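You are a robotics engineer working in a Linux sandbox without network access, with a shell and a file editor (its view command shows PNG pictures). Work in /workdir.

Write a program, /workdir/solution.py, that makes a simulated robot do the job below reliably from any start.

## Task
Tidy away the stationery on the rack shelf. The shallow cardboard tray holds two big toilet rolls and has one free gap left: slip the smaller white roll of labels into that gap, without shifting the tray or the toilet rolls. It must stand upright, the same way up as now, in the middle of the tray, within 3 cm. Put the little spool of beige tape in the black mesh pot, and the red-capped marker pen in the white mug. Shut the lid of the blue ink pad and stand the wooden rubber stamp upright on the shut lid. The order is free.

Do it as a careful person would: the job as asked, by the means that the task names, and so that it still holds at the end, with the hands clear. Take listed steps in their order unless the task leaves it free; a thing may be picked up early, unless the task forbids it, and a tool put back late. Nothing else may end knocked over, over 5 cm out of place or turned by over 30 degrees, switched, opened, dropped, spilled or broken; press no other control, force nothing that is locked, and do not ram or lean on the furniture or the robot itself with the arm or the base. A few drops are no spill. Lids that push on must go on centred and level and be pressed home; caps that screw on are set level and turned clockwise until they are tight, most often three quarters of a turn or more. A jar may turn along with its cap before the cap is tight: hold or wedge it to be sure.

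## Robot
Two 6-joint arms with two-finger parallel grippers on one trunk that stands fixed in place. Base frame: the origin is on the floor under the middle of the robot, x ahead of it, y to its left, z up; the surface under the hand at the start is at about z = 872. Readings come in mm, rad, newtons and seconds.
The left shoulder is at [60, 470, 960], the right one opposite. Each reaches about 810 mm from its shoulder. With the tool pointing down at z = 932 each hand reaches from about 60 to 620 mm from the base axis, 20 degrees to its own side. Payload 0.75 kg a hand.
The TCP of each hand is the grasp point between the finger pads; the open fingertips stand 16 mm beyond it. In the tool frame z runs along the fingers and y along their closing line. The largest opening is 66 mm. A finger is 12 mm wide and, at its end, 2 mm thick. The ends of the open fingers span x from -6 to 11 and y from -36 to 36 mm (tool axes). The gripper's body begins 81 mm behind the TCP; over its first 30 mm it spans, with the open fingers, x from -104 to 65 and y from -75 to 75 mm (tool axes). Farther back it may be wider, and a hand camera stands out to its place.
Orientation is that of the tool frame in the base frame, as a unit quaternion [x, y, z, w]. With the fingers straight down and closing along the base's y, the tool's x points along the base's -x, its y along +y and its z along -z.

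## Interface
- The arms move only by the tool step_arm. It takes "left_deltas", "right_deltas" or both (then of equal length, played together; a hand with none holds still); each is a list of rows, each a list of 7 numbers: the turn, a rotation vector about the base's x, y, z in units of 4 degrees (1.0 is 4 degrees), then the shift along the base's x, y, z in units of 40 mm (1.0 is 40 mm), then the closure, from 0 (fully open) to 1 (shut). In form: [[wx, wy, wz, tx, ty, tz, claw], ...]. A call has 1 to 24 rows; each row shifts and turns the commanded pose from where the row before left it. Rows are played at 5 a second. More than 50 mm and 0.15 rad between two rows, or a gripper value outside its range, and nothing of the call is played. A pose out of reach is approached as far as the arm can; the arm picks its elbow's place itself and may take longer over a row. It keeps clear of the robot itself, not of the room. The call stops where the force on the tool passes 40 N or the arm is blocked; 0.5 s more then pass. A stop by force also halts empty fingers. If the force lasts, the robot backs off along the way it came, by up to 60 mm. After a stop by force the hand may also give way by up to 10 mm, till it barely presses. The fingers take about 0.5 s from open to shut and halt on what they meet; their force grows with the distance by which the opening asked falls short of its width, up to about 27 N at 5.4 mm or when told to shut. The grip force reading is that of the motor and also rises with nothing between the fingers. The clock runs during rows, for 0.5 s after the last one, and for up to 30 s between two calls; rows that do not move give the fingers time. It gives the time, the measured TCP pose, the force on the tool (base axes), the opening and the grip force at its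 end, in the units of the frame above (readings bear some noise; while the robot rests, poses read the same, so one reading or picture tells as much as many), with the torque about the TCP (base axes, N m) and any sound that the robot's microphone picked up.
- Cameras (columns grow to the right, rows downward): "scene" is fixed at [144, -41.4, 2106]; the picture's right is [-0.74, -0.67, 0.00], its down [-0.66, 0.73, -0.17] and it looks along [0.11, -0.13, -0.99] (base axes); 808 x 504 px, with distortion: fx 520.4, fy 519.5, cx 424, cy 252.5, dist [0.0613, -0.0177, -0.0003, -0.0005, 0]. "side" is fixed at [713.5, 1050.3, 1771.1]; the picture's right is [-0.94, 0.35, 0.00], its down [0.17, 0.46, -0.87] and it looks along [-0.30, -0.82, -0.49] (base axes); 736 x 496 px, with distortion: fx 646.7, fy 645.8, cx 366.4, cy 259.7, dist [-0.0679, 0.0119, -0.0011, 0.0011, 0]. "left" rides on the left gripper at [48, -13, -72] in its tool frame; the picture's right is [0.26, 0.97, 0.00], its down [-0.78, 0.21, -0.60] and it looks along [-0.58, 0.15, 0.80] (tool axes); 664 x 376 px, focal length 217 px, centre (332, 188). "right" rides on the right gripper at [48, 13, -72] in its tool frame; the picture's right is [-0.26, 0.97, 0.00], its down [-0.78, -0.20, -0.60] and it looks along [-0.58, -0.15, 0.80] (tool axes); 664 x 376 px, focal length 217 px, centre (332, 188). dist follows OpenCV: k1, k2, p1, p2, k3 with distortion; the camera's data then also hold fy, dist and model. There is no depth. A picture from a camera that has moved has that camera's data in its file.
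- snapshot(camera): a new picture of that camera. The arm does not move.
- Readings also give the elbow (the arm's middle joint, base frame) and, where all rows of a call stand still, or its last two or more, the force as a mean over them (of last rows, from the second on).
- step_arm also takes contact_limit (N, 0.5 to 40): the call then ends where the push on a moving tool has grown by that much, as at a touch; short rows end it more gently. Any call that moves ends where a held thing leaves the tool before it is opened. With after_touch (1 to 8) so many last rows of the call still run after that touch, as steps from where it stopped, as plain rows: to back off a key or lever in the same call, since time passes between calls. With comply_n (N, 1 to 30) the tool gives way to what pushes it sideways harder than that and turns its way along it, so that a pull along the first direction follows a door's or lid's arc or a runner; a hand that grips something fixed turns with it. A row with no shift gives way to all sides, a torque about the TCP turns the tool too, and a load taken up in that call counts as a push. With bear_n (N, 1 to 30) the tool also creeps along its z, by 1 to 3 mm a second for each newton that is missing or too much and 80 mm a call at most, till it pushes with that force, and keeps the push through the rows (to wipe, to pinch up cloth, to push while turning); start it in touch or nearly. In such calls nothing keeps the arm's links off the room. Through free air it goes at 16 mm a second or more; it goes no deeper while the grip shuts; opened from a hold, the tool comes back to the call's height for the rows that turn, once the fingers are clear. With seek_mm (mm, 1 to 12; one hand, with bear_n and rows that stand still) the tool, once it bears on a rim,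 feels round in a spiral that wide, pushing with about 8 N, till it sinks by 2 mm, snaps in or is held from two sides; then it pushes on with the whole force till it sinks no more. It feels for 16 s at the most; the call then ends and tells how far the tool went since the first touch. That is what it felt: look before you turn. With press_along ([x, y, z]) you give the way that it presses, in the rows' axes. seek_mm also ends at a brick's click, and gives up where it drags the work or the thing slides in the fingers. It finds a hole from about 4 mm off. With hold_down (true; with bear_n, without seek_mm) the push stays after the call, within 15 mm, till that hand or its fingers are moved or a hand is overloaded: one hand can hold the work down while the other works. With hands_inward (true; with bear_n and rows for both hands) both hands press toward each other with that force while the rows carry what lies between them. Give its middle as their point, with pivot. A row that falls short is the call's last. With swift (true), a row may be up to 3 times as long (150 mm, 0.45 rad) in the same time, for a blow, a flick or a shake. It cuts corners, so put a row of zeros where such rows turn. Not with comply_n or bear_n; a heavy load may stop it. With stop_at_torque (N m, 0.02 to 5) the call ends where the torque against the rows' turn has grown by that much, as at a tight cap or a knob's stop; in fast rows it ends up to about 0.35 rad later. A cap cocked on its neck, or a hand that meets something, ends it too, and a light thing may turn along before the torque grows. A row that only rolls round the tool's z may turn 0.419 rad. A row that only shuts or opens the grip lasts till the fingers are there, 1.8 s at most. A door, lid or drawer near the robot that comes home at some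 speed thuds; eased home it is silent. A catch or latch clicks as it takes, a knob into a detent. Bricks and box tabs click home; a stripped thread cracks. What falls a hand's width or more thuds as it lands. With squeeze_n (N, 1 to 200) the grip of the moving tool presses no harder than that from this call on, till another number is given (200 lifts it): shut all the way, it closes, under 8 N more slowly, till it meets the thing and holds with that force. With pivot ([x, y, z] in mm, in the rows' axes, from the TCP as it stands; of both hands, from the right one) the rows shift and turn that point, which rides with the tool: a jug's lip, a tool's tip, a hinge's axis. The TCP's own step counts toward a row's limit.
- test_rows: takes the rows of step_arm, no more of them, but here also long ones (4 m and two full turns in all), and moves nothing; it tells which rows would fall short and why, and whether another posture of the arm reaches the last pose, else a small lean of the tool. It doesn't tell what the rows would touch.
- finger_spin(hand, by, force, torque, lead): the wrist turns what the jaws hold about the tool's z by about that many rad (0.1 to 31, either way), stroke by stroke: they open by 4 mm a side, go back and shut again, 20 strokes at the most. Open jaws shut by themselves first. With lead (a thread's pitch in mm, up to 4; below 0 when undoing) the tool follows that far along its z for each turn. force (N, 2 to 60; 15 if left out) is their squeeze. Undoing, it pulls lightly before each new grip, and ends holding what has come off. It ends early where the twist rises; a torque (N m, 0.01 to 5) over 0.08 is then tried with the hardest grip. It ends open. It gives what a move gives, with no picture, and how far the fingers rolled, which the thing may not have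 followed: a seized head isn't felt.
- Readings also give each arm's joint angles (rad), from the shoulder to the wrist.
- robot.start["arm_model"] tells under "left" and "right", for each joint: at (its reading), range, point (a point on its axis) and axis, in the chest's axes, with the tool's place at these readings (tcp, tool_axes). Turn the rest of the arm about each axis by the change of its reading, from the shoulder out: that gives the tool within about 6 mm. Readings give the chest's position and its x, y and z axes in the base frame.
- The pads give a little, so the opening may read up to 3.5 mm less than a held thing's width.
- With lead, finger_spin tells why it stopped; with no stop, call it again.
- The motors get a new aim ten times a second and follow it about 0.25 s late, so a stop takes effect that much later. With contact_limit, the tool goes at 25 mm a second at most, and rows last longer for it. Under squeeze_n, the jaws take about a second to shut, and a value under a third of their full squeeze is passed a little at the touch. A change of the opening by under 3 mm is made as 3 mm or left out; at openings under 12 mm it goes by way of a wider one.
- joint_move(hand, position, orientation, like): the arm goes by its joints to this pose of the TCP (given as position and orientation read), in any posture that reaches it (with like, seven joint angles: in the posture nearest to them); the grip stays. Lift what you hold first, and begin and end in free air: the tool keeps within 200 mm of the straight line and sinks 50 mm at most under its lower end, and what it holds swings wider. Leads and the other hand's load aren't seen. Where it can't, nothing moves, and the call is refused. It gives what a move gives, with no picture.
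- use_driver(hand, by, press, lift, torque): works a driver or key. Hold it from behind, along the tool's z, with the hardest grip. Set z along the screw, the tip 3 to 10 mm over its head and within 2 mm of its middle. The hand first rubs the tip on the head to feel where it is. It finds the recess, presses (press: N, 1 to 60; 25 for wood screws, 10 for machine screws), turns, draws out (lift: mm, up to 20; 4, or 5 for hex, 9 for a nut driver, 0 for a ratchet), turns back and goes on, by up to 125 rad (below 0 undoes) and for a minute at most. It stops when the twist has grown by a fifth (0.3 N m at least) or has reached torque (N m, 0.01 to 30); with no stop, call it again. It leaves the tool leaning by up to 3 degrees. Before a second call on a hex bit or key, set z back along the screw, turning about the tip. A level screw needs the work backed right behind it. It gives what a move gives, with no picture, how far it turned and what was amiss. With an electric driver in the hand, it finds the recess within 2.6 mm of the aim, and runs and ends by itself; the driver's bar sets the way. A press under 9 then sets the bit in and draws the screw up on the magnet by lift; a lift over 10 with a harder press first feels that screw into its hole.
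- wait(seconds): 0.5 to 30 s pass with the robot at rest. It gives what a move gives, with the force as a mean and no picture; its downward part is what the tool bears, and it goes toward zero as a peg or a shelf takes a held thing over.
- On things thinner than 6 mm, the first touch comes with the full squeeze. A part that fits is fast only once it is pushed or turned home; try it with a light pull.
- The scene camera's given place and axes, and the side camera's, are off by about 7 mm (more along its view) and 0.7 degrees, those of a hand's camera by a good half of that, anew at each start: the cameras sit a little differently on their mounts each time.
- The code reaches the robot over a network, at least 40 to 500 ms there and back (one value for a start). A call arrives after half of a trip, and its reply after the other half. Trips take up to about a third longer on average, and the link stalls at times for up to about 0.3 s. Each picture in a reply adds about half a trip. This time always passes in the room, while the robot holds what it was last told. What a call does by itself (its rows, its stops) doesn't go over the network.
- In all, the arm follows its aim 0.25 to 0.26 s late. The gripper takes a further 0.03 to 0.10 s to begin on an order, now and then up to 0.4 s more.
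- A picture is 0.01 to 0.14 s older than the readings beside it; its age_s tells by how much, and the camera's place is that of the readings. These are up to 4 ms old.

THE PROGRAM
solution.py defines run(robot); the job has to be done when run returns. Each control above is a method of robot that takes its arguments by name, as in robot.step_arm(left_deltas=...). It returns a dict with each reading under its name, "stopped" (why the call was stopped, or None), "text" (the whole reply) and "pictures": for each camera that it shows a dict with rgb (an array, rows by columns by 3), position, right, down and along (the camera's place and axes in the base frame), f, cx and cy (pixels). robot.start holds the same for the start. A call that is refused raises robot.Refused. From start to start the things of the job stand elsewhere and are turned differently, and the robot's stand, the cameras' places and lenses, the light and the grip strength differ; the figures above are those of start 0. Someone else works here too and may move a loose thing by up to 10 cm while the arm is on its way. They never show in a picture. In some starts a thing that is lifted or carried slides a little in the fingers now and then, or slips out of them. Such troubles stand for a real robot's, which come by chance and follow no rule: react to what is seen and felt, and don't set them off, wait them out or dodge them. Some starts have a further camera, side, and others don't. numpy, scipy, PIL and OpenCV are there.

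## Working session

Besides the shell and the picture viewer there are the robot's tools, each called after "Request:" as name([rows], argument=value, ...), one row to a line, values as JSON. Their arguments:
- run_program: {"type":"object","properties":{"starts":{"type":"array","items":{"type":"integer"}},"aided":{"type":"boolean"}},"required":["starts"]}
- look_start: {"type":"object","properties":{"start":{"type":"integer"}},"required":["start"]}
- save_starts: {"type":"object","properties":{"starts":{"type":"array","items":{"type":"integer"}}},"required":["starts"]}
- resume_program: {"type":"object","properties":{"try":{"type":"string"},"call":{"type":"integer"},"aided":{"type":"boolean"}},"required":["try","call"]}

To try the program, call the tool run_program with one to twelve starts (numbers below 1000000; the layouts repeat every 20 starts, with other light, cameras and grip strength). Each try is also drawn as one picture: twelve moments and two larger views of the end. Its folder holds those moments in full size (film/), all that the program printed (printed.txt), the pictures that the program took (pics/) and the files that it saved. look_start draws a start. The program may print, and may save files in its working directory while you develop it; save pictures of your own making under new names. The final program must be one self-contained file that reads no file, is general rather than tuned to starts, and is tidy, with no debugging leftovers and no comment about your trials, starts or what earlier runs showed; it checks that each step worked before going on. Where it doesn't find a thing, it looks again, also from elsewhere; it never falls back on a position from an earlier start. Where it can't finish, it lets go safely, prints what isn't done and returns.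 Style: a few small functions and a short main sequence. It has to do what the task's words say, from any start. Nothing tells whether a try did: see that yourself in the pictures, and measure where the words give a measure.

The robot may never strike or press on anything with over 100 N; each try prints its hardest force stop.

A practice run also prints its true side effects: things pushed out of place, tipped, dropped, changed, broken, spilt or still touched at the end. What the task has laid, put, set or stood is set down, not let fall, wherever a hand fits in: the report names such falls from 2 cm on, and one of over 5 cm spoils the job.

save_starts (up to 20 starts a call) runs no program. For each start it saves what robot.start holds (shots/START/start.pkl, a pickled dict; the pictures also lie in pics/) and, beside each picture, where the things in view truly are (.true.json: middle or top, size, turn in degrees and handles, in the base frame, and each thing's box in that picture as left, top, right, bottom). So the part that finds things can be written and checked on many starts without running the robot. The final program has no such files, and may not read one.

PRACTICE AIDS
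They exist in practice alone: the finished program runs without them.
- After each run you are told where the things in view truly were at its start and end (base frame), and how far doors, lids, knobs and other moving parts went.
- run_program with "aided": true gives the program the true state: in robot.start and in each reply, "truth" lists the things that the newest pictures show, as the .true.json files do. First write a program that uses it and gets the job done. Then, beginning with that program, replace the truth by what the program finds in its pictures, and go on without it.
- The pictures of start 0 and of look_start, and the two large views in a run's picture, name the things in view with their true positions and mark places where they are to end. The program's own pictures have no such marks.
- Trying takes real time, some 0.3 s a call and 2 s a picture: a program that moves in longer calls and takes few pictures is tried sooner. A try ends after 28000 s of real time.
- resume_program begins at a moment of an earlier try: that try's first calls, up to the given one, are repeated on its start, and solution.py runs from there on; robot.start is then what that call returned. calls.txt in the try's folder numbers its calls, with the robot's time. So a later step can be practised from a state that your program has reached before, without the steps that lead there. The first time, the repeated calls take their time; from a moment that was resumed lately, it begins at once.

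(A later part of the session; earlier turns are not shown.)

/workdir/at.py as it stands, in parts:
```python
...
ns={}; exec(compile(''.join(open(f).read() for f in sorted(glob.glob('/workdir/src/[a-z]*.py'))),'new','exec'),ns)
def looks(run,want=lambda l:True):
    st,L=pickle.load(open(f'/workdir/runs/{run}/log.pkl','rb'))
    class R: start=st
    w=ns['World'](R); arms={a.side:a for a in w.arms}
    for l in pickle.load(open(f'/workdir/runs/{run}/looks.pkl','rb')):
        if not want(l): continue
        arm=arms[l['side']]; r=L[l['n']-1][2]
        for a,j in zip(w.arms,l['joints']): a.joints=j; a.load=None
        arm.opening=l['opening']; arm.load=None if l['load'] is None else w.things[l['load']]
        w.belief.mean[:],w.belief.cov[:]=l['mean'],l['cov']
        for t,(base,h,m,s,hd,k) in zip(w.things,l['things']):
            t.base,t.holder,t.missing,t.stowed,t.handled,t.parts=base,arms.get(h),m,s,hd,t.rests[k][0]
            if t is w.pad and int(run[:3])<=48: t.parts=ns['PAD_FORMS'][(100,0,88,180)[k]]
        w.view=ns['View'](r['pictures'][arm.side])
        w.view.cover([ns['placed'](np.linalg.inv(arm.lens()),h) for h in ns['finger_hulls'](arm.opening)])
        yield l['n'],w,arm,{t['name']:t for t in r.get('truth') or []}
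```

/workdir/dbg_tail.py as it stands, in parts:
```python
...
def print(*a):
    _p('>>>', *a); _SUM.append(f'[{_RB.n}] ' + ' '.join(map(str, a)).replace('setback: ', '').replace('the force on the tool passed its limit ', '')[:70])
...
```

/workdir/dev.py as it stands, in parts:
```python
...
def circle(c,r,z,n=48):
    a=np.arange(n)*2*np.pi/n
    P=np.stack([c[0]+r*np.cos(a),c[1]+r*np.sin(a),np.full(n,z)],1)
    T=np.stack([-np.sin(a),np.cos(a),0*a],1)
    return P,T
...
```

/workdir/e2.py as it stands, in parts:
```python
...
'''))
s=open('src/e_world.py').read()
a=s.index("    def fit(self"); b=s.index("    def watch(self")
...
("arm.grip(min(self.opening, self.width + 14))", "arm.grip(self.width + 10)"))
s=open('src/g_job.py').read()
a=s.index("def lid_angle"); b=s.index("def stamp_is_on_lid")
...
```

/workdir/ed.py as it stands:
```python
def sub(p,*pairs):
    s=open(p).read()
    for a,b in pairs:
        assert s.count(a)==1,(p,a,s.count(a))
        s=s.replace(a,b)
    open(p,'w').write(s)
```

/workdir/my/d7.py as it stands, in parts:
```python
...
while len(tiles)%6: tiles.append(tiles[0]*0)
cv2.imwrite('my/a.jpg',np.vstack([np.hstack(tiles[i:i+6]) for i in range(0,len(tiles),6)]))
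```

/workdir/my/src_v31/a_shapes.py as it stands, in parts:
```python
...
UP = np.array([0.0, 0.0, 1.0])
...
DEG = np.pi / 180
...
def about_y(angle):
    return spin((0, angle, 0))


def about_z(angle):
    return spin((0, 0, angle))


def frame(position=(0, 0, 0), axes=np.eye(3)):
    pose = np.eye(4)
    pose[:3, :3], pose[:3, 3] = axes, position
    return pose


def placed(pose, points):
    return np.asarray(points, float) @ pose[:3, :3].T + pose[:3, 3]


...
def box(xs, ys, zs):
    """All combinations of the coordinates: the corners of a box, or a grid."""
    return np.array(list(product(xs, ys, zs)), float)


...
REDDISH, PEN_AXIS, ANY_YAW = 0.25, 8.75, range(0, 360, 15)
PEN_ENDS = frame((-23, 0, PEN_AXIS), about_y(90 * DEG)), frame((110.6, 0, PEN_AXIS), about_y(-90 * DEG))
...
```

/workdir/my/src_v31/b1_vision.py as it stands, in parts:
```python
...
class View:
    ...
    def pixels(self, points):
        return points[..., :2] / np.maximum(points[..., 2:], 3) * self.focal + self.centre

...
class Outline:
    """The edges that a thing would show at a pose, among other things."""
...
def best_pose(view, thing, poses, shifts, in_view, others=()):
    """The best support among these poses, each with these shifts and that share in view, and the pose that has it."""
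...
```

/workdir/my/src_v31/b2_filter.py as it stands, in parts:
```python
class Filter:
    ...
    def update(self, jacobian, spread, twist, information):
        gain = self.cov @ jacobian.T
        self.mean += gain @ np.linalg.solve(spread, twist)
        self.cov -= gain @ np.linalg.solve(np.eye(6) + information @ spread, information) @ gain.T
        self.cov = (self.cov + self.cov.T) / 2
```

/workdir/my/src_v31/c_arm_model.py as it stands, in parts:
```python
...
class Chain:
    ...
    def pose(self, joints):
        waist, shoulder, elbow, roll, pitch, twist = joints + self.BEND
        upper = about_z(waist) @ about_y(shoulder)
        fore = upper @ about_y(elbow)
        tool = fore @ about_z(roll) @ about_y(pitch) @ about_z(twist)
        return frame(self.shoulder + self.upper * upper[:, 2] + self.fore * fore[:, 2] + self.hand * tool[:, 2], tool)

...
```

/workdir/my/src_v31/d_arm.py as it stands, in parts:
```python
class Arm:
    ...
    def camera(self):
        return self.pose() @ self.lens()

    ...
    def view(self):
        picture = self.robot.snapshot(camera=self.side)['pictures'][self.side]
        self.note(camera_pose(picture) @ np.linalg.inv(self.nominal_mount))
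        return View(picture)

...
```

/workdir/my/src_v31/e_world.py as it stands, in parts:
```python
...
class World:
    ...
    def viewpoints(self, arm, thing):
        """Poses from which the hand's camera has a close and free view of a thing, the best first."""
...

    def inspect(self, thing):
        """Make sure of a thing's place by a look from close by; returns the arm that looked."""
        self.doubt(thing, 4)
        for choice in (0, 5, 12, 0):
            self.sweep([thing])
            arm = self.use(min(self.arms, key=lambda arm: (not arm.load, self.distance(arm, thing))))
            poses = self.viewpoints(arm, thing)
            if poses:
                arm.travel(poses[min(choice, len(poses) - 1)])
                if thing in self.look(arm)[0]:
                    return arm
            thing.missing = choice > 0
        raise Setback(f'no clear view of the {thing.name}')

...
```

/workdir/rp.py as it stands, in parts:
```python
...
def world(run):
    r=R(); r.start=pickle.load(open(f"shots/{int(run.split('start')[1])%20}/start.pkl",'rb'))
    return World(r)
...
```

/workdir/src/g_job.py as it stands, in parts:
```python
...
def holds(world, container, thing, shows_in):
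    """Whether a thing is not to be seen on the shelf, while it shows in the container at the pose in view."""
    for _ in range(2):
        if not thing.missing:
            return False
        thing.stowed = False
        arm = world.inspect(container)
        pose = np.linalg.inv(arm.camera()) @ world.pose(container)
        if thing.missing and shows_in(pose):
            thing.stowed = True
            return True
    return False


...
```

Request:
run_program(starts=[250,251,252,253,254,255,256,257,258,259])

```text
start 250: the program ran to its end; ended at 497 s after 218 calls; force stops 0; side effects: none; picture: runs/052_start250/film.png
truly, at the start (base frame, mm): label roll middle [285.0, -286.0, 898.0], turned 98.0 degrees; delivery tray top [470.0, -268.0, 876.0], turned -90.0 degrees; tape roll on its spool middle [347.0, -170.0, 893.0], turned -17.0 degrees; pen pot middle [561.0, -28.0, 921.0], turned -132.0 degrees; marker pen middle [366.0, -577.0, 881.0], turned 40.0 degrees; mug middle [555.0, -593.0, 919.0], turned -52.0 degrees; ink pad lid middle [400.0, 124.0, 916.0], turned to 100.2 degrees (shut 0.0, open 180.0); rubber stamp middle [273.0, -106.0, 911.0], turned 9.0 degrees; ink pad middle [423.0, 167.0, 879.0], turned 152.0 degrees; toilet roll middle [470.0, -358.0, 925.0], turned -90.0 degrees; toilet roll middle [470.0, -178.0, 925.0], turned -90.0 degrees; cardboard tray middle [470.0, -268.0, 887.0], turned -90.0 degrees; day pad pack middle [660.0, -269.0, 914.0], turned -87.0 degrees; family pad pack middle [619.0, 267.0, 924.0], turned -93.0 degrees
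truly, at the end (base frame, mm): label roll middle [454.0, -266.0, 902.0], turned -117.0 degrees; tape roll on its spool middle [552.0, -26.0, 896.0], turned 84.0 degrees; pen pot middle [561.0, -28.0, 921.0], turned -132.0 degrees; marker pen middle [544.0, -578.0, 946.0], turned -96.0 degrees; mug middle [555.0, -593.0, 919.0], turned -52.0 degrees; ink pad lid middle [423.0, 168.0, 887.0], turned to -0.0 degrees (shut 0.0, open 180.0); rubber stamp middle [422.0, 165.0, 928.0], turned -29.0 degrees; ink pad middle [423.0, 168.0, 879.0], turned 152.0 degrees; toilet roll middle [470.0, -358.0, 925.0], turned -90.0 degrees; cardboard tray middle [470.0, -268.0, 887.0], turned -90.0 degrees; toilet roll middle [470.0, -178.0, 925.0], turned -90.0 degrees; family pad pack middle [619.0, 267.0, 924.0], turned -93.0 degrees
truly, parts that move: ink pad lid turns from 0 (shut) to 180 (open) degrees: 100.2 at the start, -0 to 100.2 on the way, -0 at the end; bench scale tare button slides from 0 (shut) to 2 (open) mm: -0 at the start, -0 to -0 on the way, -0 at the end; scanner power switch turns from -10 (shut) to 10 (open) degrees: -10 at the start, -10 to -10 on the way, -10 at the end; black flask flip lid turns from 0 (shut) to 125 (open) degrees: 0.5 at the start, 0.5 to 0.5 on the way, 0.5 at the end; green flask flip lid turns from 0 (shut) to 125 (open) degrees: 0.6 at the start, 0.6 to 0.6 on the way, 0.6 at the end
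[218] all done | real 1126

start 251: the program ran to its end; ended at 559 s after 243 calls; force stops 0; side effects: none; picture: runs/052_start251/film.png
truly, at the start (base frame, mm): label roll middle [288.0, -326.0, 898.0], turned -5.0 degrees; delivery tray top [470.0, -287.0, 876.0], turned -90.0 degrees; tape roll on its spool middle [279.0, -206.0, 893.0], turned 46.0 degrees; pen pot middle [554.0, -54.0, 921.0], turned -63.0 degrees; marker pen middle [386.0, -529.0, 881.0], turned -160.0 degrees; mug middle [630.0, -514.0, 919.0], turned 95.0 degrees; ink pad lid middle [464.0, 118.0, 916.0], turned to 100.2 degrees (shut 0.0, open 180.0); rubber stamp middle [340.0, -110.0, 911.0], turned -168.0 degrees; ink pad middle [510.0, 137.0, 879.0], turned 112.0 degrees; toilet roll middle [470.0, -197.0, 925.0], turned -90.0 degrees; toilet roll middle [470.0, -377.0, 925.0], turned -90.0 degrees; cardboard tray middle [470.0, -287.0, 887.0], turned -90.0 degrees
truly, at the end (base frame, mm): label roll middle [453.0, -288.0, 902.0], turned 4.0 degrees; delivery tray top [470.0, -287.0, 876.0], turned -90.0 degrees; tape roll on its spool middle [549.0, -62.0, 897.0], turned -89.0 degrees; pen pot middle [554.0, -54.0, 921.0], turned -63.0 degrees; marker pen middle [632.0, -534.0, 946.0], turned 20.0 degrees; mug middle [630.0, -514.0, 919.0], turned 95.0 degrees; ink pad lid middle [510.0, 137.0, 887.0], turned to -0.0 degrees (shut 0.0, open 180.0); rubber stamp middle [510.0, 137.0, 928.0], turned -72.0 degrees; ink pad middle [510.0, 137.0, 879.0], turned 112.0 degrees; toilet roll middle [470.0, -377.0, 925.0], turned -90.0 degrees; cardboard tray middle [470.0, -287.0, 887.0], turned -90.0 degrees; toilet roll middle [470.0, -197.0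, 925.0], turned -90.0 degrees
truly, parts that move: ink pad lid turns from 0 (shut) to 180 (open) degrees: 100.2 at the start, -0 to 100.2 on the way, -0 at the end; bench scale tare button slides from 0 (shut) to 2 (open) mm: -0 at the start, -0 to -0 on the way, -0 at the end; scanner power switch turns from -10 (shut) to 10 (open) degrees: -10 at the start, -10 to -10 on the way, -10 at the end
[175] the marker pen has slipped out of the fingers; [175] the marker pen has to be taken again; [243] all done | real 1149

start 252: the program ran to its end; ended at 497 s after 221 calls; force stops 0; side effects: none; picture: runs/052_start252/film.png
truly, at the start (base frame, mm): label roll middle [308.0, -351.0, 898.0], turned 34.0 degrees; delivery tray top [484.0, -316.0, 876.0], turned -90.0 degrees; tape roll on its spool middle [262.0, -215.0, 893.0], turned -155.0 degrees; pen pot middle [545.0, -57.0, 921.0], turned 105.0 degrees; marker pen middle [362.0, -638.0, 881.0], turned 87.0 degrees; mug middle [558.0, -643.0, 919.0], turned -46.0 degrees; ink pad lid middle [482.0, 62.0, 916.0], turned to 100.2 degrees (shut 0.0, open 180.0); rubber stamp middle [291.0, -40.0, 911.0], turned 164.0 degrees; ink pad middle [478.0, 111.0, 879.0], turned -175.0 degrees; toilet roll middle [483.0, -406.0, 925.0], turned -90.0 degrees; toilet roll middle [485.0, -226.0, 925.0], turned -90.0 degrees; cardboard tray middle [484.0, -316.0, 887.0], turned -90.0 degrees; day pad pack middle [660.0, -301.0, 914.0], turned -87.0 degrees
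truly, at the end (base frame, mm): label roll middle [467.0, -316.0, 902.0], turned -50.0 degrees; delivery tray top [484.0, -316.0, 876.0], turned -90.0 degrees; tape roll on its spool middle [545.0, -65.0, 896.0], turned 68.0 degrees; pen pot middle [545.0, -57.0, 921.0], turned 105.0 degrees; marker pen middle [545.0, -649.0, 945.0], turned 91.0 degrees; mug middle [558.0, -643.0, 919.0], turned -46.0 degrees; ink pad lid middle [479.0, 110.0, 887.0], turned to -0.0 degrees (shut 0.0, open 180.0); rubber stamp middle [482.0, 108.0, 928.0], turned -175.0 degrees; ink pad middle [479.0, 110.0, 879.0], turned -175.0 degrees; toilet roll middle [483.0, -406.0, 925.0], turned -90.0 degrees; cardboard tray middle [484.0, -316.0, 887.0], turned -90.0 degrees; toilet roll middle [485.0, -226.0, 925.0], turned -90.0 degrees
truly, parts that move: ink pad lid turns from 0 (shut) to 180 (open) degrees: 100.2 at the start, -0 to 100.2 on the way, -0 at the end; bench scale tare button slides from 0 (shut) to 2 (open) mm: -0 at the start, -0 to -0 on the way, -0 at the end; black flask flip lid turns from 0 (shut) to 125 (open) degrees: 0.5 at the start, 0.5 to 0.5 on the way, 0.5 at the end; green flask flip lid turns from 0 (shut) to 125 (open) degrees: 0.6 at the start, 0.6 to 0.6 on the way, 0.6 at the end; scanner power switch turns from -10 (shut) to 10 (open) degrees: -10 at the start, -10 to -10 on the way, -10 at the end
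[221] all done | real 1092

start 253: the program ran to its end; ended at 477 s after 221 calls; force stops 0; side effects: none; picture: runs/052_start253/film.png
truly, at the start (base frame, mm): label roll middle [363.0, -361.0, 898.0], turned -13.0 degrees; delivery tray top [514.0, -338.0, 876.0], turned -87.0 degrees; tape roll on its spool middle [307.0, -258.0, 893.0], turned 103.0 degrees; pen pot middle [582.0, -12.0, 921.0], turned 164.0 degrees; marker pen middle [301.0, -555.0, 881.0], turned 91.0 degrees; mug middle [502.0, -579.0, 919.0], turned -110.0 degrees; ink pad lid middle [401.0, 58.0, 916.0], turned to 100.2 degrees (shut 0.0, open 180.0); rubber stamp middle [350.0, -86.0, 911.0], turned 140.0 degrees; ink pad middle [439.0, 89.0, 879.0], turned 130.0 degrees; toilet roll middle [510.0, -248.0, 925.0], turned -87.0 degrees; cardboard tray middle [514.0, -338.0, 887.0], turned -87.0 degrees; toilet roll middle [518.0, -428.0, 925.0], turned -87.0 degrees
truly, at the end (base frame, mm): label roll middle [497.0, -337.0, 902.0], turned -98.0 degrees; delivery tray top [514.0, -338.0, 876.0], turned -87.0 degrees; tape roll on its spool middle [587.0, -18.0, 896.0], turned 3.0 degrees; pen pot middle [582.0, -12.0, 921.0], turned 165.0 degrees; marker pen middle [506.0, -559.0, 946.0], turned 31.0 degrees; mug middle [502.0, -579.0, 919.0], turned -110.0 degrees; ink pad lid middle [439.0, 89.0, 887.0], turned to -0.0 degrees (shut 0.0, open 180.0); rubber stamp middle [439.0, 88.0, 928.0], turned 129.0 degrees; ink pad middle [439.0, 89.0, 879.0], turned 130.0 degrees; toilet roll middle [518.0, -428.0, 925.0], turned -87.0 degrees; cardboard tray middle [514.0, -338.0, 887.0], turned -87.0 degrees; toilet roll middle [510.0, -248.0, 925.0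], turned -87.0 degrees
truly, parts that move: ink pad lid turns from 0 (shut) to 180 (open) degrees: 100.2 at the start, -0 to 100.2 on the way, -0 at the end; bench scale tare button slides from 0 (shut) to 2 (open) mm: -0 at the start, -0 to -0 on the way, -0 at the end; black flask flip lid turns from 0 (shut) to 125 (open) degrees: 0.5 at the start, 0.5 to 0.5 on the way, 0.5 at the end; soap pump slides from 0 (shut) to 13 (open) mm: -0 at the start, -0 to -0 on the way, -0 at the end; green flask flip lid turns from 0 (shut) to 125 (open) degrees: 0.6 at the start, 0.6 to 0.6 on the way, 0.6 at the end; green flask lock ring turns from 0 (shut) to 120 (open) degrees: 0 at the start, 0 to 0 on the way, 0 at the end
[221] all done | real 1109

start 254: the program ran to its end; ended at 487 s after 216 calls; force stops 0; side effects: none; picture: runs/052_start254/film.png
truly, at the start (base frame, mm): label roll middle [293.0, -306.0, 898.0], turned 34.0 degrees; delivery tray top [457.0, -262.0, 876.0], turned -95.0 degrees; tape roll on its spool middle [318.0, -171.0, 893.0], turned -159.0 degrees; pen pot middle [526.0, -30.0, 921.0], turned -90.0 degrees; marker pen middle [393.0, -521.0, 881.0], turned -172.0 degrees; mug middle [559.0, -592.0, 919.0], turned -133.0 degrees; ink pad lid middle [317.0, 70.0, 916.0], turned to 100.2 degrees (shut 0.0, open 180.0); rubber stamp middle [303.0, -81.0, 911.0], turned -76.0 degrees; ink pad middle [357.0, 98.0, 879.0], turned 125.0 degrees; toilet roll middle [450.0, -352.0, 925.0], turned -95.0 degrees; toilet roll middle [464.0, -172.0, 925.0], turned -95.0 degrees; cardboard tray middle [457.0, -262.0, 887.0], turned -95.0 degrees; family pad pack middle [595.0, 285.0, 924.0], turned -93.0 degrees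; day pad pack middle [636.0, -250.0, 914.0], turned -87.0 degrees
truly, at the end (base frame, mm): label roll middle [441.0, -261.0, 902.0], turned 40.0 degrees; delivery tray top [457.0, -262.0, 876.0], turned -95.0 degrees; tape roll on its spool middle [528.0, -37.0, 896.0], turned -67.0 degrees; pen pot middle [526.0, -30.0, 921.0], turned -90.0 degrees; marker pen middle [570.0, -578.0, 946.0], turned -86.0 degrees; mug middle [559.0, -592.0, 919.0], turned -133.0 degrees; ink pad lid middle [357.0, 98.0, 887.0], turned to -0.0 degrees (shut 0.0, open 180.0); rubber stamp middle [359.0, 96.0, 928.0], turned -56.0 degrees; ink pad middle [357.0, 98.0, 879.0], turned 125.0 degrees; toilet roll middle [450.0, -352.0, 925.0], turned -95.0 degrees; cardboard tray middle [457.0, -262.0, 887.0], turned -95.0 degrees; toilet roll middle [464.0, -172.0, 925.0], turned -95.0 degrees; family pad pack middle [595.0, 285.0, 924.0], turned -93.0 degrees
truly, parts that move: ink pad lid turns from 0 (shut) to 180 (open) degrees: 100.2 at the start, -0 to 100.2 on the way, -0 at the end; bench scale tare button slides from 0 (shut) to 2 (open) mm: -0 at the start, -0 to -0 on the way, -0 at the end; green flask flip lid turns from 0 (shut) to 125 (open) degrees: 0.6 at the start, 0.6 to 0.6 on the way, 0.6 at the end; green flask lock ring turns from 0 (shut) to 120 (open) degrees: 0 at the start, 0 to 0 on the way, 0 at the end; scanner power switch turns from -10 (shut) to 10 (open) degrees: -10 at the start, -10 to -10 on the way, -10 at the end
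[216] all done | real 1134

start 255: the program ran to its end; ended at 640 s after 246 calls; force stops 0; side effects: none; picture: runs/052_start255/film.png
truly, at the start (base frame, mm): label roll middle [342.0, -298.0, 898.0], turned 86.0 degrees; delivery tray top [470.0, -278.0, 876.0], turned -90.0 degrees; tape roll on its spool middle [256.0, -177.0, 893.0], turned 90.0 degrees; pen pot middle [539.0, -48.0, 921.0], turned -143.0 degrees; marker pen middle [307.0, -468.0, 881.0], turned 128.0 degrees; mug middle [571.0, -518.0, 919.0], turned -54.0 degrees; ink pad lid middle [379.0, 28.0, 916.0], turned to 100.2 degrees (shut 0.0, open 180.0); rubber stamp middle [342.0, -172.0, 911.0], turned 146.0 degrees; ink pad middle [359.0, 72.0, 879.0], turned -155.0 degrees; toilet roll middle [470.0, -368.0, 925.0], turned -90.0 degrees; toilet roll middle [470.0, -188.0, 925.0], turned -90.0 degrees; cardboard tray middle [470.0, -278.0, 887.0], turned -90.0 degrees; day pad pack middle [660.0, -278.0, 914.0], turned -87.0 degrees; family pad pack middle [619.0, 257.0, 924.0], turned -93.0 degrees
truly, at the end (base frame, mm): label roll middle [454.0, -278.0, 902.0], turned 92.0 degrees; tape roll on its spool middle [532.0, -47.0, 896.0], turned -144.0 degrees; pen pot middle [539.0, -48.0, 921.0], turned -143.0 degrees; marker pen middle [564.0, -482.0, 946.0], turned 52.0 degrees; mug middle [571.0, -518.0, 919.0], turned -54.0 degrees; ink pad lid middle [359.0, 72.0, 887.0], turned to -0.0 degrees (shut 0.0, open 180.0); rubber stamp middle [361.0, 75.0, 928.0], turned 171.0 degrees; ink pad middle [359.0, 72.0, 879.0], turned -155.0 degrees; toilet roll middle [470.0, -368.0, 925.0], turned -90.0 degrees; cardboard tray middle [470.0,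 -278.0, 887.0], turned -90.0 degrees; toilet roll middle [470.0, -188.0, 925.0], turned -90.0 degrees; family pad pack middle [619.0, 257.0, 924.0], turned -93.0 degrees
truly, parts that move: ink pad lid turns from 0 (shut) to 180 (open) degrees: 100.2 at the start, -0 to 100.2 on the way, -0 at the end; soap pump slides from 0 (shut) to 13 (open) mm: -0 at the start, -0 to -0 on the way, -0 at the end; bench scale tare button slides from 0 (shut) to 2 (open) mm: -0 at the start, -0 to -0 on the way, -0 at the end; scanner power switch turns from -10 (shut) to 10 (open) degrees: -10 at the start, -10 to -10 on the way, -10 at the end
[245] not found: marker pen; [246] not done: the pen is not in the mug | real 1224

start 256: the program ran to its end; ended at 505 s after 211 calls; force stops 0; side effects: none; picture: runs/052_start256/film.png
truly, at the start (base frame, mm): label roll middle [295.0, -281.0, 898.0], turned 67.0 degrees; delivery tray top [448.0, -250.0, 876.0], turned -90.0 degrees; tape roll on its spool middle [283.0, -173.0, 893.0], turned -163.0 degrees; pen pot middle [528.0, -30.0, 921.0], turned -90.0 degrees; marker pen middle [324.0, -415.0, 881.0], turned 96.0 degrees; mug middle [583.0, -497.0, 919.0], turned 142.0 degrees; ink pad lid middle [478.0, 80.0, 916.0], turned to 100.2 degrees (shut 0.0, open 180.0); rubber stamp middle [288.0, 33.0, 911.0], turned 76.0 degrees; ink pad middle [430.0, 90.0, 879.0], turned -101.0 degrees; toilet roll middle [448.0, -340.0, 925.0], turned -90.0 degrees; toilet roll middle [448.0, -160.0, 925.0], turned -90.0 degrees; cardboard tray middle [448.0, -250.0, 887.0], turned -90.0 degrees; family pad pack middle [597.0, 285.0, 924.0], turned -93.0 degrees; day pad pack middle [638.0, -251.0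, 914.0], turned -87.0 degrees
truly, at the end (base frame, mm): label roll middle [431.0, -249.0, 902.0], turned -20.0 degrees; delivery tray top [448.0, -250.0, 876.0], turned -90.0 degrees; tape roll on its spool middle [535.0, -36.0, 896.0], turned -36.0 degrees; pen pot middle [528.0, -30.0, 921.0], turned -90.0 degrees; marker pen middle [604.0, -520.0, 946.0], turned -83.0 degrees; mug middle [583.0, -497.0, 919.0], turned 142.0 degrees; ink pad lid middle [430.0, 90.0, 887.0], turned to -0.0 degrees (shut 0.0, open 180.0); rubber stamp middle [431.0, 89.0, 928.0], turned 79.0 degrees; ink pad middle [430.0, 90.0, 879.0], turned -101.0 degrees; toilet roll middle [448.0, -340.0, 925.0], turned -90.0 degrees; cardboard tray middle [448.0, -250.0, 887.0], turned -90.0 degrees; toilet roll middle [448.0, -160.0, 925.0], turned -90.0 degrees; family pad pack middle [597.0, 285.0, 924.0], turned -93.0 degrees
truly, parts that move: ink pad lid turns from 0 (shut) to 180 (open) degrees: 100.2 at the start, -0 to 100.2 on the way, -0 at the end; bench scale tare button slides from 0 (shut) to 2 (open) mm: -0 at the start, -0 to -0 on the way, -0 at the end; scanner power switch turns from -10 (shut) to 10 (open) degrees: -10 at the start, -10 to -10 on the way, -10 at the end
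[211] all done | real 1095

start 257: the program ran to its end; ended at 519 s after 226 calls; force stops 0; side effects: none; picture: runs/052_start257/film.png
truly, at the start (base frame, mm): label roll middle [330.0, -280.0, 898.0], turned -90.0 degrees; delivery tray top [470.0, -250.0, 876.0], turned -90.0 degrees; tape roll on its spool middle [320.0, -180.0, 893.0], turned -90.0 degrees; pen pot middle [550.0, -30.0, 921.0], turned -90.0 degrees; marker pen middle [340.0, -450.0, 881.0], turned -90.0 degrees; mug middle [510.0, -508.0, 919.0], turned -90.0 degrees; ink pad lid middle [433.0, 30.0, 916.0], turned to 100.2 degrees (shut 0.0, open 180.0); rubber stamp middle [300.0, -80.0, 911.0], turned -90.0 degrees; ink pad middle [384.0, 30.0, 879.0], turned -90.0 degrees; toilet roll middle [470.0, -340.0, 925.0], turned -90.0 degrees; toilet roll middle [470.0, -160.0, 925.0], turned -90.0 degrees; cardboard tray middle [470.0, -250.0, 887.0], turned -90.0 degrees; day pad pack middle [660.0, -250.0, 914.0], turned -87.0 degrees; family pad pack middle [619.0, 285.0, 924.0], turned -93.0 degrees
truly, at the end (base frame, mm): label roll middle [455.0, -250.0, 902.0], turned -74.0 degrees; tape roll on its spool middle [559.0, -29.0, 896.0], turned -161.0 degrees; pen pot middle [550.0, -30.0, 921.0], turned -90.0 degrees; marker pen middle [509.0, -491.0, 946.0], turned 85.0 degrees; mug middle [510.0, -508.0, 919.0], turned -90.0 degrees; ink pad lid middle [383.0, 30.0, 887.0], turned to -0.0 degrees (shut 0.0, open 180.0); rubber stamp middle [385.0, 32.0, 928.0], turned -92.0 degrees; ink pad middle [383.0, 30.0, 879.0], turned -90.0 degrees; toilet roll middle [470.0, -340.0, 925.0], turned -90.0 degrees; cardboard tray middle [470.0, -250.0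, 887.0], turned -90.0 degrees; toilet roll middle [470.0, -160.0, 925.0], turned -90.0 degrees; family pad pack middle [619.0, 285.0, 924.0], turned -93.0 degrees
truly, parts that move: ink pad lid turns from 0 (shut) to 180 (open) degrees: 100.2 at the start, -0 to 100.2 on the way, -0 at the end; bench scale tare button slides from 0 (shut) to 2 (open) mm: -0 at the start, -0 to -0 on the way, -0 at the end
[166] the marker pen has moved; [226] all done | real 1120

start 258: the program ran to its end; ended at 569 s after 228 calls; force stops 0; side effects: none; picture: runs/052_start258/film.png
truly, at the start (base frame, mm): label roll middle [271.0, -295.0, 898.0], turned -132.0 degrees; delivery tray top [470.0, -271.0, 876.0], turned -90.0 degrees; tape roll on its spool middle [274.0, -207.0, 893.0], turned 76.0 degrees; pen pot middle [575.0, -40.0, 921.0], turned 98.0 degrees; marker pen middle [300.0, -464.0, 881.0], turned -36.0 degrees; mug middle [429.0, -533.0, 919.0], turned 106.0 degrees; ink pad lid middle [349.0, 127.0, 916.0], turned to 100.2 degrees (shut 0.0, open 180.0); rubber stamp middle [287.0, -86.0, 911.0], turned -149.0 degrees; ink pad middle [395.0, 146.0, 879.0], turned 112.0 degrees; toilet roll middle [470.0, -361.0, 925.0], turned -90.0 degrees; toilet roll middle [470.0, -181.0, 925.0], turned -90.0 degrees; cardboard tray middle [470.0, -271.0, 887.0], turned -90.0 degrees; day pad pack middle [660.0, -272.0, 914.0], turned -87.0 degrees
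truly, at the end (base frame, mm): label roll middle [453.0, -271.0, 902.0], turned -97.0 degrees; delivery tray top [470.0, -271.0, 876.0], turned -90.0 degrees; tape roll on its spool middle [569.0, -33.0, 896.0], turned -176.0 degrees; pen pot middle [575.0, -40.0, 921.0], turned 98.0 degrees; marker pen middle [432.0, -550.0, 946.0], turned -54.0 degrees; mug middle [429.0, -533.0, 919.0], turned 106.0 degrees; ink pad lid middle [395.0, 146.0, 887.0], turned to -0.0 degrees (shut 0.0, open 180.0); rubber stamp middle [396.0, 146.0, 928.0], turned -68.0 degrees; ink pad middle [395.0, 146.0, 879.0], turned 112.0 degrees; toilet roll middle [470.0, -361.0, 925.0], turned -90.0 degrees; cardboard tray middle [470.0, -271.0, 887.0], turned -90.0 degrees; toilet roll middle [470.0, -181.0, 925.0], turned -90.0 degrees; family pad pack middle [619.0, 264.0, 924.0], turned -93.0 degrees
truly, parts that move: ink pad lid turns from 0 (shut) to 180 (open) degrees: 100.2 at the start, -0 to 100.2 on the way, -0 at the end; bench scale tare button slides from 0 (shut) to 2 (open) mm: -0 at the start, -0 to -0 on the way, -0 at the end; scanner power switch turns from -10 (shut) to 10 (open) degrees: -10 at the start, -10 to -10 on the way, -10 at the end
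[228] all done | real 1113

start 259: the program ran to its end; ended at 484 s after 216 calls; force stops 0; side effects: none; picture: runs/052_start259/film.png
truly, at the start (base frame, mm): label roll middle [271.0, -324.0, 898.0], turned -76.0 degrees; delivery tray top [470.0, -281.0, 876.0], turned -90.0 degrees; tape roll on its spool middle [283.0, -183.0, 893.0], turned -133.0 degrees; pen pot middle [547.0, -25.0, 921.0], turned -87.0 degrees; marker pen middle [341.0, -551.0, 881.0], turned 8.0 degrees; mug middle [601.0, -554.0, 919.0], turned 118.0 degrees; ink pad lid middle [421.0, 86.0, 916.0], turned to 100.2 degrees (shut 0.0, open 180.0); rubber stamp middle [311.0, -67.0, 911.0], turned 108.0 degrees; ink pad middle [414.0, 135.0, 879.0], turned -172.0 degrees; toilet roll middle [470.0, -371.0, 925.0], turned -90.0 degrees; toilet roll middle [470.0, -191.0, 925.0], turned -90.0 degrees; cardboard tray middle [470.0, -281.0, 887.0], turned -90.0 degrees; day pad pack middle [660.0, -281.0, 914.0], turned -87.0 degrees
truly, at the end (base frame, mm): label roll middle [453.0, -282.0, 902.0], turned 90.0 degrees; tape roll on its spool middle [554.0, -19.0, 897.0], turned -22.0 degrees; pen pot middle [547.0, -25.0, 921.0], turned -87.0 degrees; marker pen middle [607.0, -568.0, 946.0], turned 28.0 degrees; mug middle [601.0, -554.0, 919.0], turned 118.0 degrees; ink pad lid middle [415.0, 135.0, 887.0], turned to -0.0 degrees (shut 0.0, open 180.0); rubber stamp middle [417.0, 135.0, 928.0], turned -171.0 degrees; ink pad middle [415.0, 135.0, 879.0], turned -172.0 degrees; toilet roll middle [470.0, -371.0, 925.0], turned -90.0 degrees; cardboard tray middle [470.0, -281.0, 887.0], turned -90.0 degrees; toilet roll middle [470.0, -191.0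, 925.0], turned -90.0 degrees
truly, parts that move: ink pad lid turns from 0 (shut) to 180 (open) degrees: 100.2 at the start, -0 to 100.2 on the way, -0 at the end; bench scale tare button slides from 0 (shut) to 2 (open) mm: -0 at the start, -0 to -0 on the way, -0 at the end; soap pump slides from 0 (shut) to 13 (open) mm: -0 at the start, -0 to -0 on the way, -0 at the end; scanner power switch turns from -10 (shut) to 10 (open) degrees: -10 at the start, -10 to -10 on the way, -10 at the end
[216] all done | real 1091
```

```bash
cd /workdir && export OMP_NUM_THREADS=1; sed -n '/== marker/,$p' runs/052_start255/dbg.txt | grep -v settle | cut -c1-170 | tail -52
```

```text
== marker pen: right tool z [ -9.  11. -99.] q [ -12.   -2.  127.    8.   60. -140.] (20s)
[161] r3 [ 330. -509.  950.] w66 1s: mark .76/1.0
   [162] grip 32 -> 32.0
[164] r3 [ 332. -508.  916.] w32 1s: mark .73/1.0
[168] r3 [ 332. -508.  891.] w32 1s: mark .68/1.0
   [169] grip 0 -> 15.5
[171] r3 [ 331. -508.  904.] w16 1s: mark .59/.5
[174] r3 [ 533. -436. 1103.] w16 5s: toil .72/.8 toil .76/.7 labe .49/.5 mug .56/1.0 mesh .54/.8
      plan 5.3 [1.02, -0.0, 0.0, 0.01, 0.05, 2.04]
[178] r3 [ 549. -512. 1107.] w16 5s: mark .49/.4 toil .63/.6 ink  .48/.6@0 mug .56/.4 mesh .61/.8
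[180] r3 [ 553. -510. 1073.] w16 4s: mark .52/.4 toil .61/.7 ink  .49/.5@0 mug .59/.4 mesh .62/.8
[182] r3 [ 552. -509. 1039.] w16 5s: mark .51/.3 toil .55/.7 ink  .61/.4@0 mug .55/.3 mesh .61/.8
[184] r3 [ 554. -509. 1010.] w16 4s: toil .48/.7 ink  .67/.4@0 mesh .62/.8
   [186] grip 27 -> 26.6
   [189] grip 66.0 -> 65.5
[191] r3 [ 573. -517. 1043.] w66 8s: mug .67/1.0
[193] r3 [ 447. -184. 1078.] w66 2s: toil .67/1.0 toil .72/.5 labe .66/.7 mesh .66/.5
[195] r3 [ 448. -361. 1078.] w66 2s: toil .73/.3 toil .71/1.0 labe .58/.7 mug .45/1.0
[197] r3 [ 470. -286. 1046.] w66 2s: toil .75/.5 toil .74/.7 labe .76/1.0
[199] r3 [ 515.  -48. 1038.] w66 51s: toil .76/.3 mesh .71/1.0
      area 1998
[202] l3 [ 353.   52. 1039.] w66 3s: toil .48/.6 toil .61/.8 ink  .75/1.0@0 mug .46/.3 stam .86/1.0
[203] l3 [ 353.   51. 1039.] w66 4s: toil .50/.6 toil .61/.8 ink  .75/1.0@0 mug .49/.4 stam .86/1.0
[205] l3 [ 353.   52. 1042.] w66 2s: toil .51/.6 toil .60/.8 ink  .75/1.0@0 mug .45/.5 stam .86/1.0
[207] l3 [ 355.   54. 1065.] w66 3s: toil .56/.7 toil .59/.8 ink  .76/1.0@0 mug .33/.8 stam .87/1.0
[210] r3 [ 576. -506. 1037.] w66 28s: mug .54/1.0
[212] r3 [ 578. -505. 1042.] w66 15s: mug .54/1.0
[213] r3 [ 578. -504. 1044.] w66 10s: mug .54/1.0
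[215] r3 [ 490. -540. 1117.] w66 4s: toil .67/.6 mug .40/.9
[217] r3 [ 560. -402. 1116.] w66 8s: mug .57/.8
[219] r3 [ 400. -659. 1120.] w66 2s: mug .44/.3
[221] r3 [ 440. -290. 1115.] w66 7s: toil .78/.7 toil .74/.9 ink  .66/.2@0 labe .74/1.0 mug .42/.5
[223] r3 [ 301. -519. 1120.] w66 2s: toil .58/.3 mug .31/1.0
[225] r3 [ 280. -283. 1116.] w66 3s: toil .60/.6 toil .74/.6 ink  .80/.4@0 labe .54/1.0
[227] r3 [ 209. -418. 1119.] w66 2s: toil .52/.9 labe .68/.6
[229] r3 [ 230. -659. 1114.] w66 2s: mug .36/1.0
[232] r3 [ 522. -141. 1115.] w66 11s: mesh .68/.6
[234] r3 [ 421.  -89. 1116.] w66 8s: toil .68/.9 toil .73/.3 ink  .67/.2@0 labe .60/.7 mesh .57/1.0
[236] r3 [ 200. -202. 1122.] w66 3s: toil .48/1.0 labe .56/1.0 mesh .46/1.0
[238] r3 [ 279.  -69. 1116.] w66 2s: toil .67/.4 toil .76/.3 ink  .74/.3@0 mesh .46/1.0
[241] l3 [ 205.   41. 1117.] w66 4s: ink  .80/.9@0 mesh .46/1.0 stam .84/1.0
[243] l3 [ 428.  129. 1116.] w66 3s: toil .61/.6 ink  .73/.4@0 mesh .62/.3
[245] l3 [ 310.  131. 1117.] w66 3s: ink  .78/.9@0 mesh .54/.5 stam .88/.9
>>> setback: not found: marker pen
>>> not done: the pen is not in the mug
```

```bash
cd /workdir && export OMP_NUM_THREADS=1 && cat > my/d10.py <<'EOF'
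import sys,time; sys.path.insert(0,'/workdir')
from at import *
import cv2,glob,os
globals().update({k:v for k,v in ns.items() if k!='run'})
across_rim = [frame(95 * UP, about_z(yaw * DEG)) @ frame((-44, 0, 0)) for yaw in range(0, 360, 8)]
standing = [frame(axes=about_z(yaw * DEG)) @ frame((x, 0, 10), about_y(lean * DEG)) @ np.linalg.inv(end)
            for yaw, (x, lean), end in product(ANY_YAW, ((0, 3), (0, 12), (-5, 21), (-18, 28)), PEN_ENDS)]
tiles=[]
for run in sorted(os.path.basename(p) for pat in sys.argv[1:] for p in glob.glob('/workdir/runs/'+pat)):
    st,L=pickle.load(open(f'/workdir/runs/{run}/log.pkl','rb'))
    out=[]
    for n,w,arm,T in looks(run):
        if not (w.pen.missing and w.pen.handled) or arm.load: continue
        cup=np.linalg.inv(arm.camera())@w.pose(w.mug)
        if np.hypot(*(arm.camera()[:2,3]-w.pose(w.mug)[:2,3]))>110 or cup[2,3]>270: continue
        def best(poses, shifts, in_view):
            return best_pose(w.view, w.pen, cup @ poses, shifts @ cup[:3, :3].T, in_view, [(w.mug, cup)])
        a=best(across_rim, box(*2 * [range(-36, 37, 3)], [0]), 0.4)[0]; b,P=best(standing, box(*3 * [range(-9, 10, 3)]), 0.12)
        out.append(f'{n}: {a:.2f} {b:.2f}')
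        im=L[n-1][2]['pictures'][arm.side]['rgb'][...,::-1].copy()
        for u in w.view.pixels(Outline(w.view,w.pen,P,[(w.mug,cup)]).points): cv2.circle(im,tuple(np.round(u).astype(int)),0,(0,255,0),-1)
        c=w.view.pixels(placed(cup,(0,0,100))); im=cv2.getRectSubPix(im,(240,200),tuple(map(float,c)))
        cv2.putText(im,f'{run[-3:]}:{n} {b:.2f}',(2,12),0,0.45,(0,255,255)); tiles.append(im)
    print(run,' | '.join(out),flush=True)
while len(tiles)%6: tiles.append(tiles[0]*0)
cv2.imwrite('my/a.jpg',np.vstack([np.hstack(tiles[i:i+6]) for i in range(0,len(tiles),6)]))
EOF
python my/d10.py '052_*' 2>&1 | tail -30
```

```text
052_start250 198: 0.20 0.61 | 217: 0.19 0.61
052_start251 179: 0.18 0.18 | 181: 0.18 0.21 | 222: 0.33 0.79 | 242: 0.28 0.70
052_start252 200: 0.22 0.54 | 220: 0.24 0.61
052_start253 201: 0.17 0.71 | 220: 0.16 0.72
052_start254 196: 0.26 0.66 | 215: 0.26 0.70
052_start255 191: 0.19 0.63 | 210: 0.20 0.42 | 212: 0.18 0.45 | 213: 0.19 0.44
052_start256 191: 0.24 0.57 | 210: 0.24 0.63
052_start257 205: 0.23 0.64 | 225: 0.20 0.62
052_start258 207: 0.23 0.67 | 227: 0.19 0.67
052_start259 196: 0.25 0.71 | 215: 0.28 0.64
```

View /workdir/my/a.jpg

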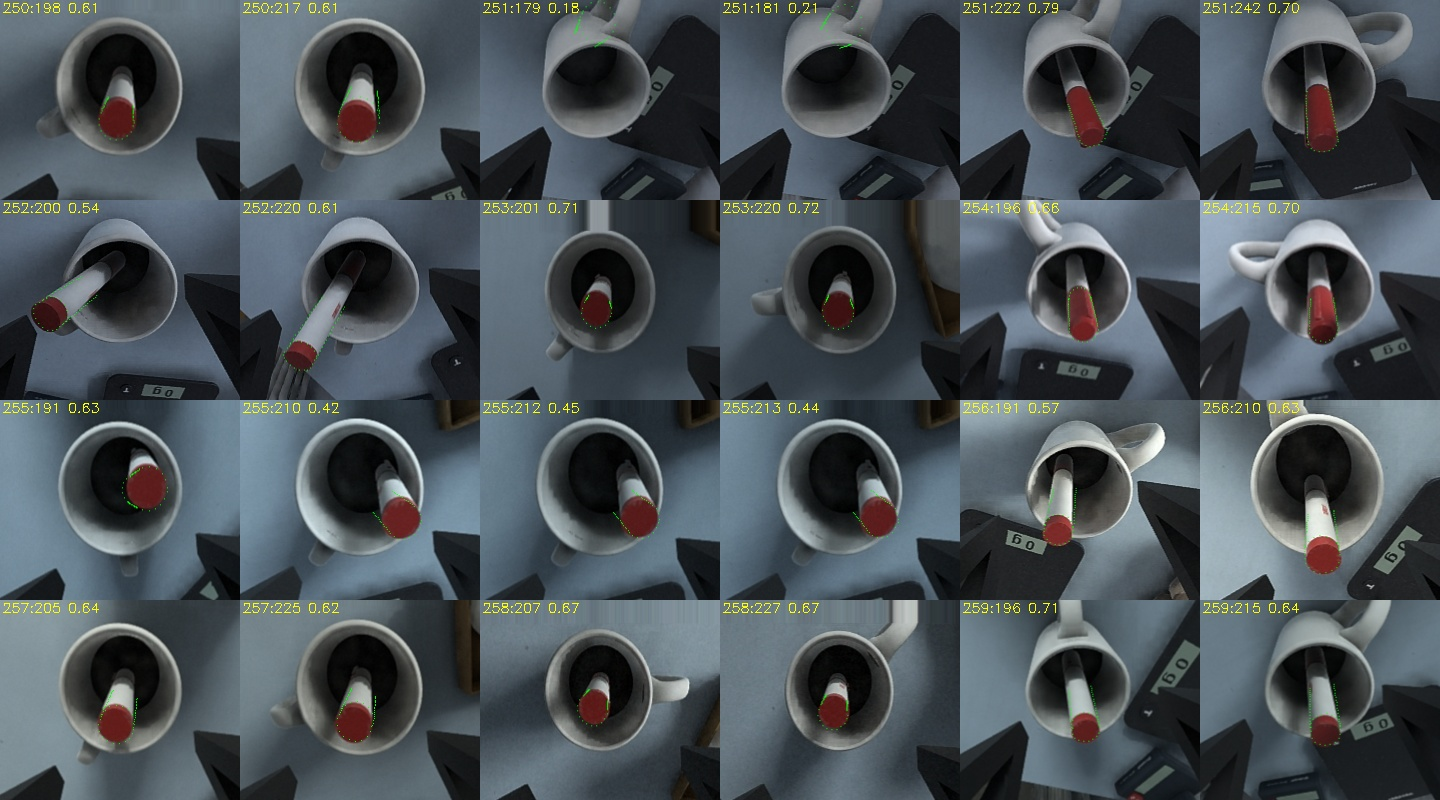

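```bash
cd /workdir && export OMP_NUM_THREADS=1 && python - <<'EOF'
from ed import sub
sub('src/e_world.py',('''    def inspect(self, thing):
        """Make sure of a thing's place by a look from close by; returns the arm that looked."""
''','''    def inspect(self, thing, skip=0):
        """Make sure of a thing's place by a look from close by, passing over the `skip` best viewpoints.

        Returns the arm that looked."""
'''),('poses[min(choice, len(poses) - 1)]','poses[min(choice + skip, len(poses) - 1)]'))
sub('src/g_job.py',('''    for _ in range(2):
        if not thing.missing:''','''    for skip in (0, 4, 9):
        if not thing.missing:'''),('arm = world.inspect(container)\n','arm = world.inspect(container, skip)\n'))
EOF
./build.sh dbg
```

```text
1509 solution.py
```

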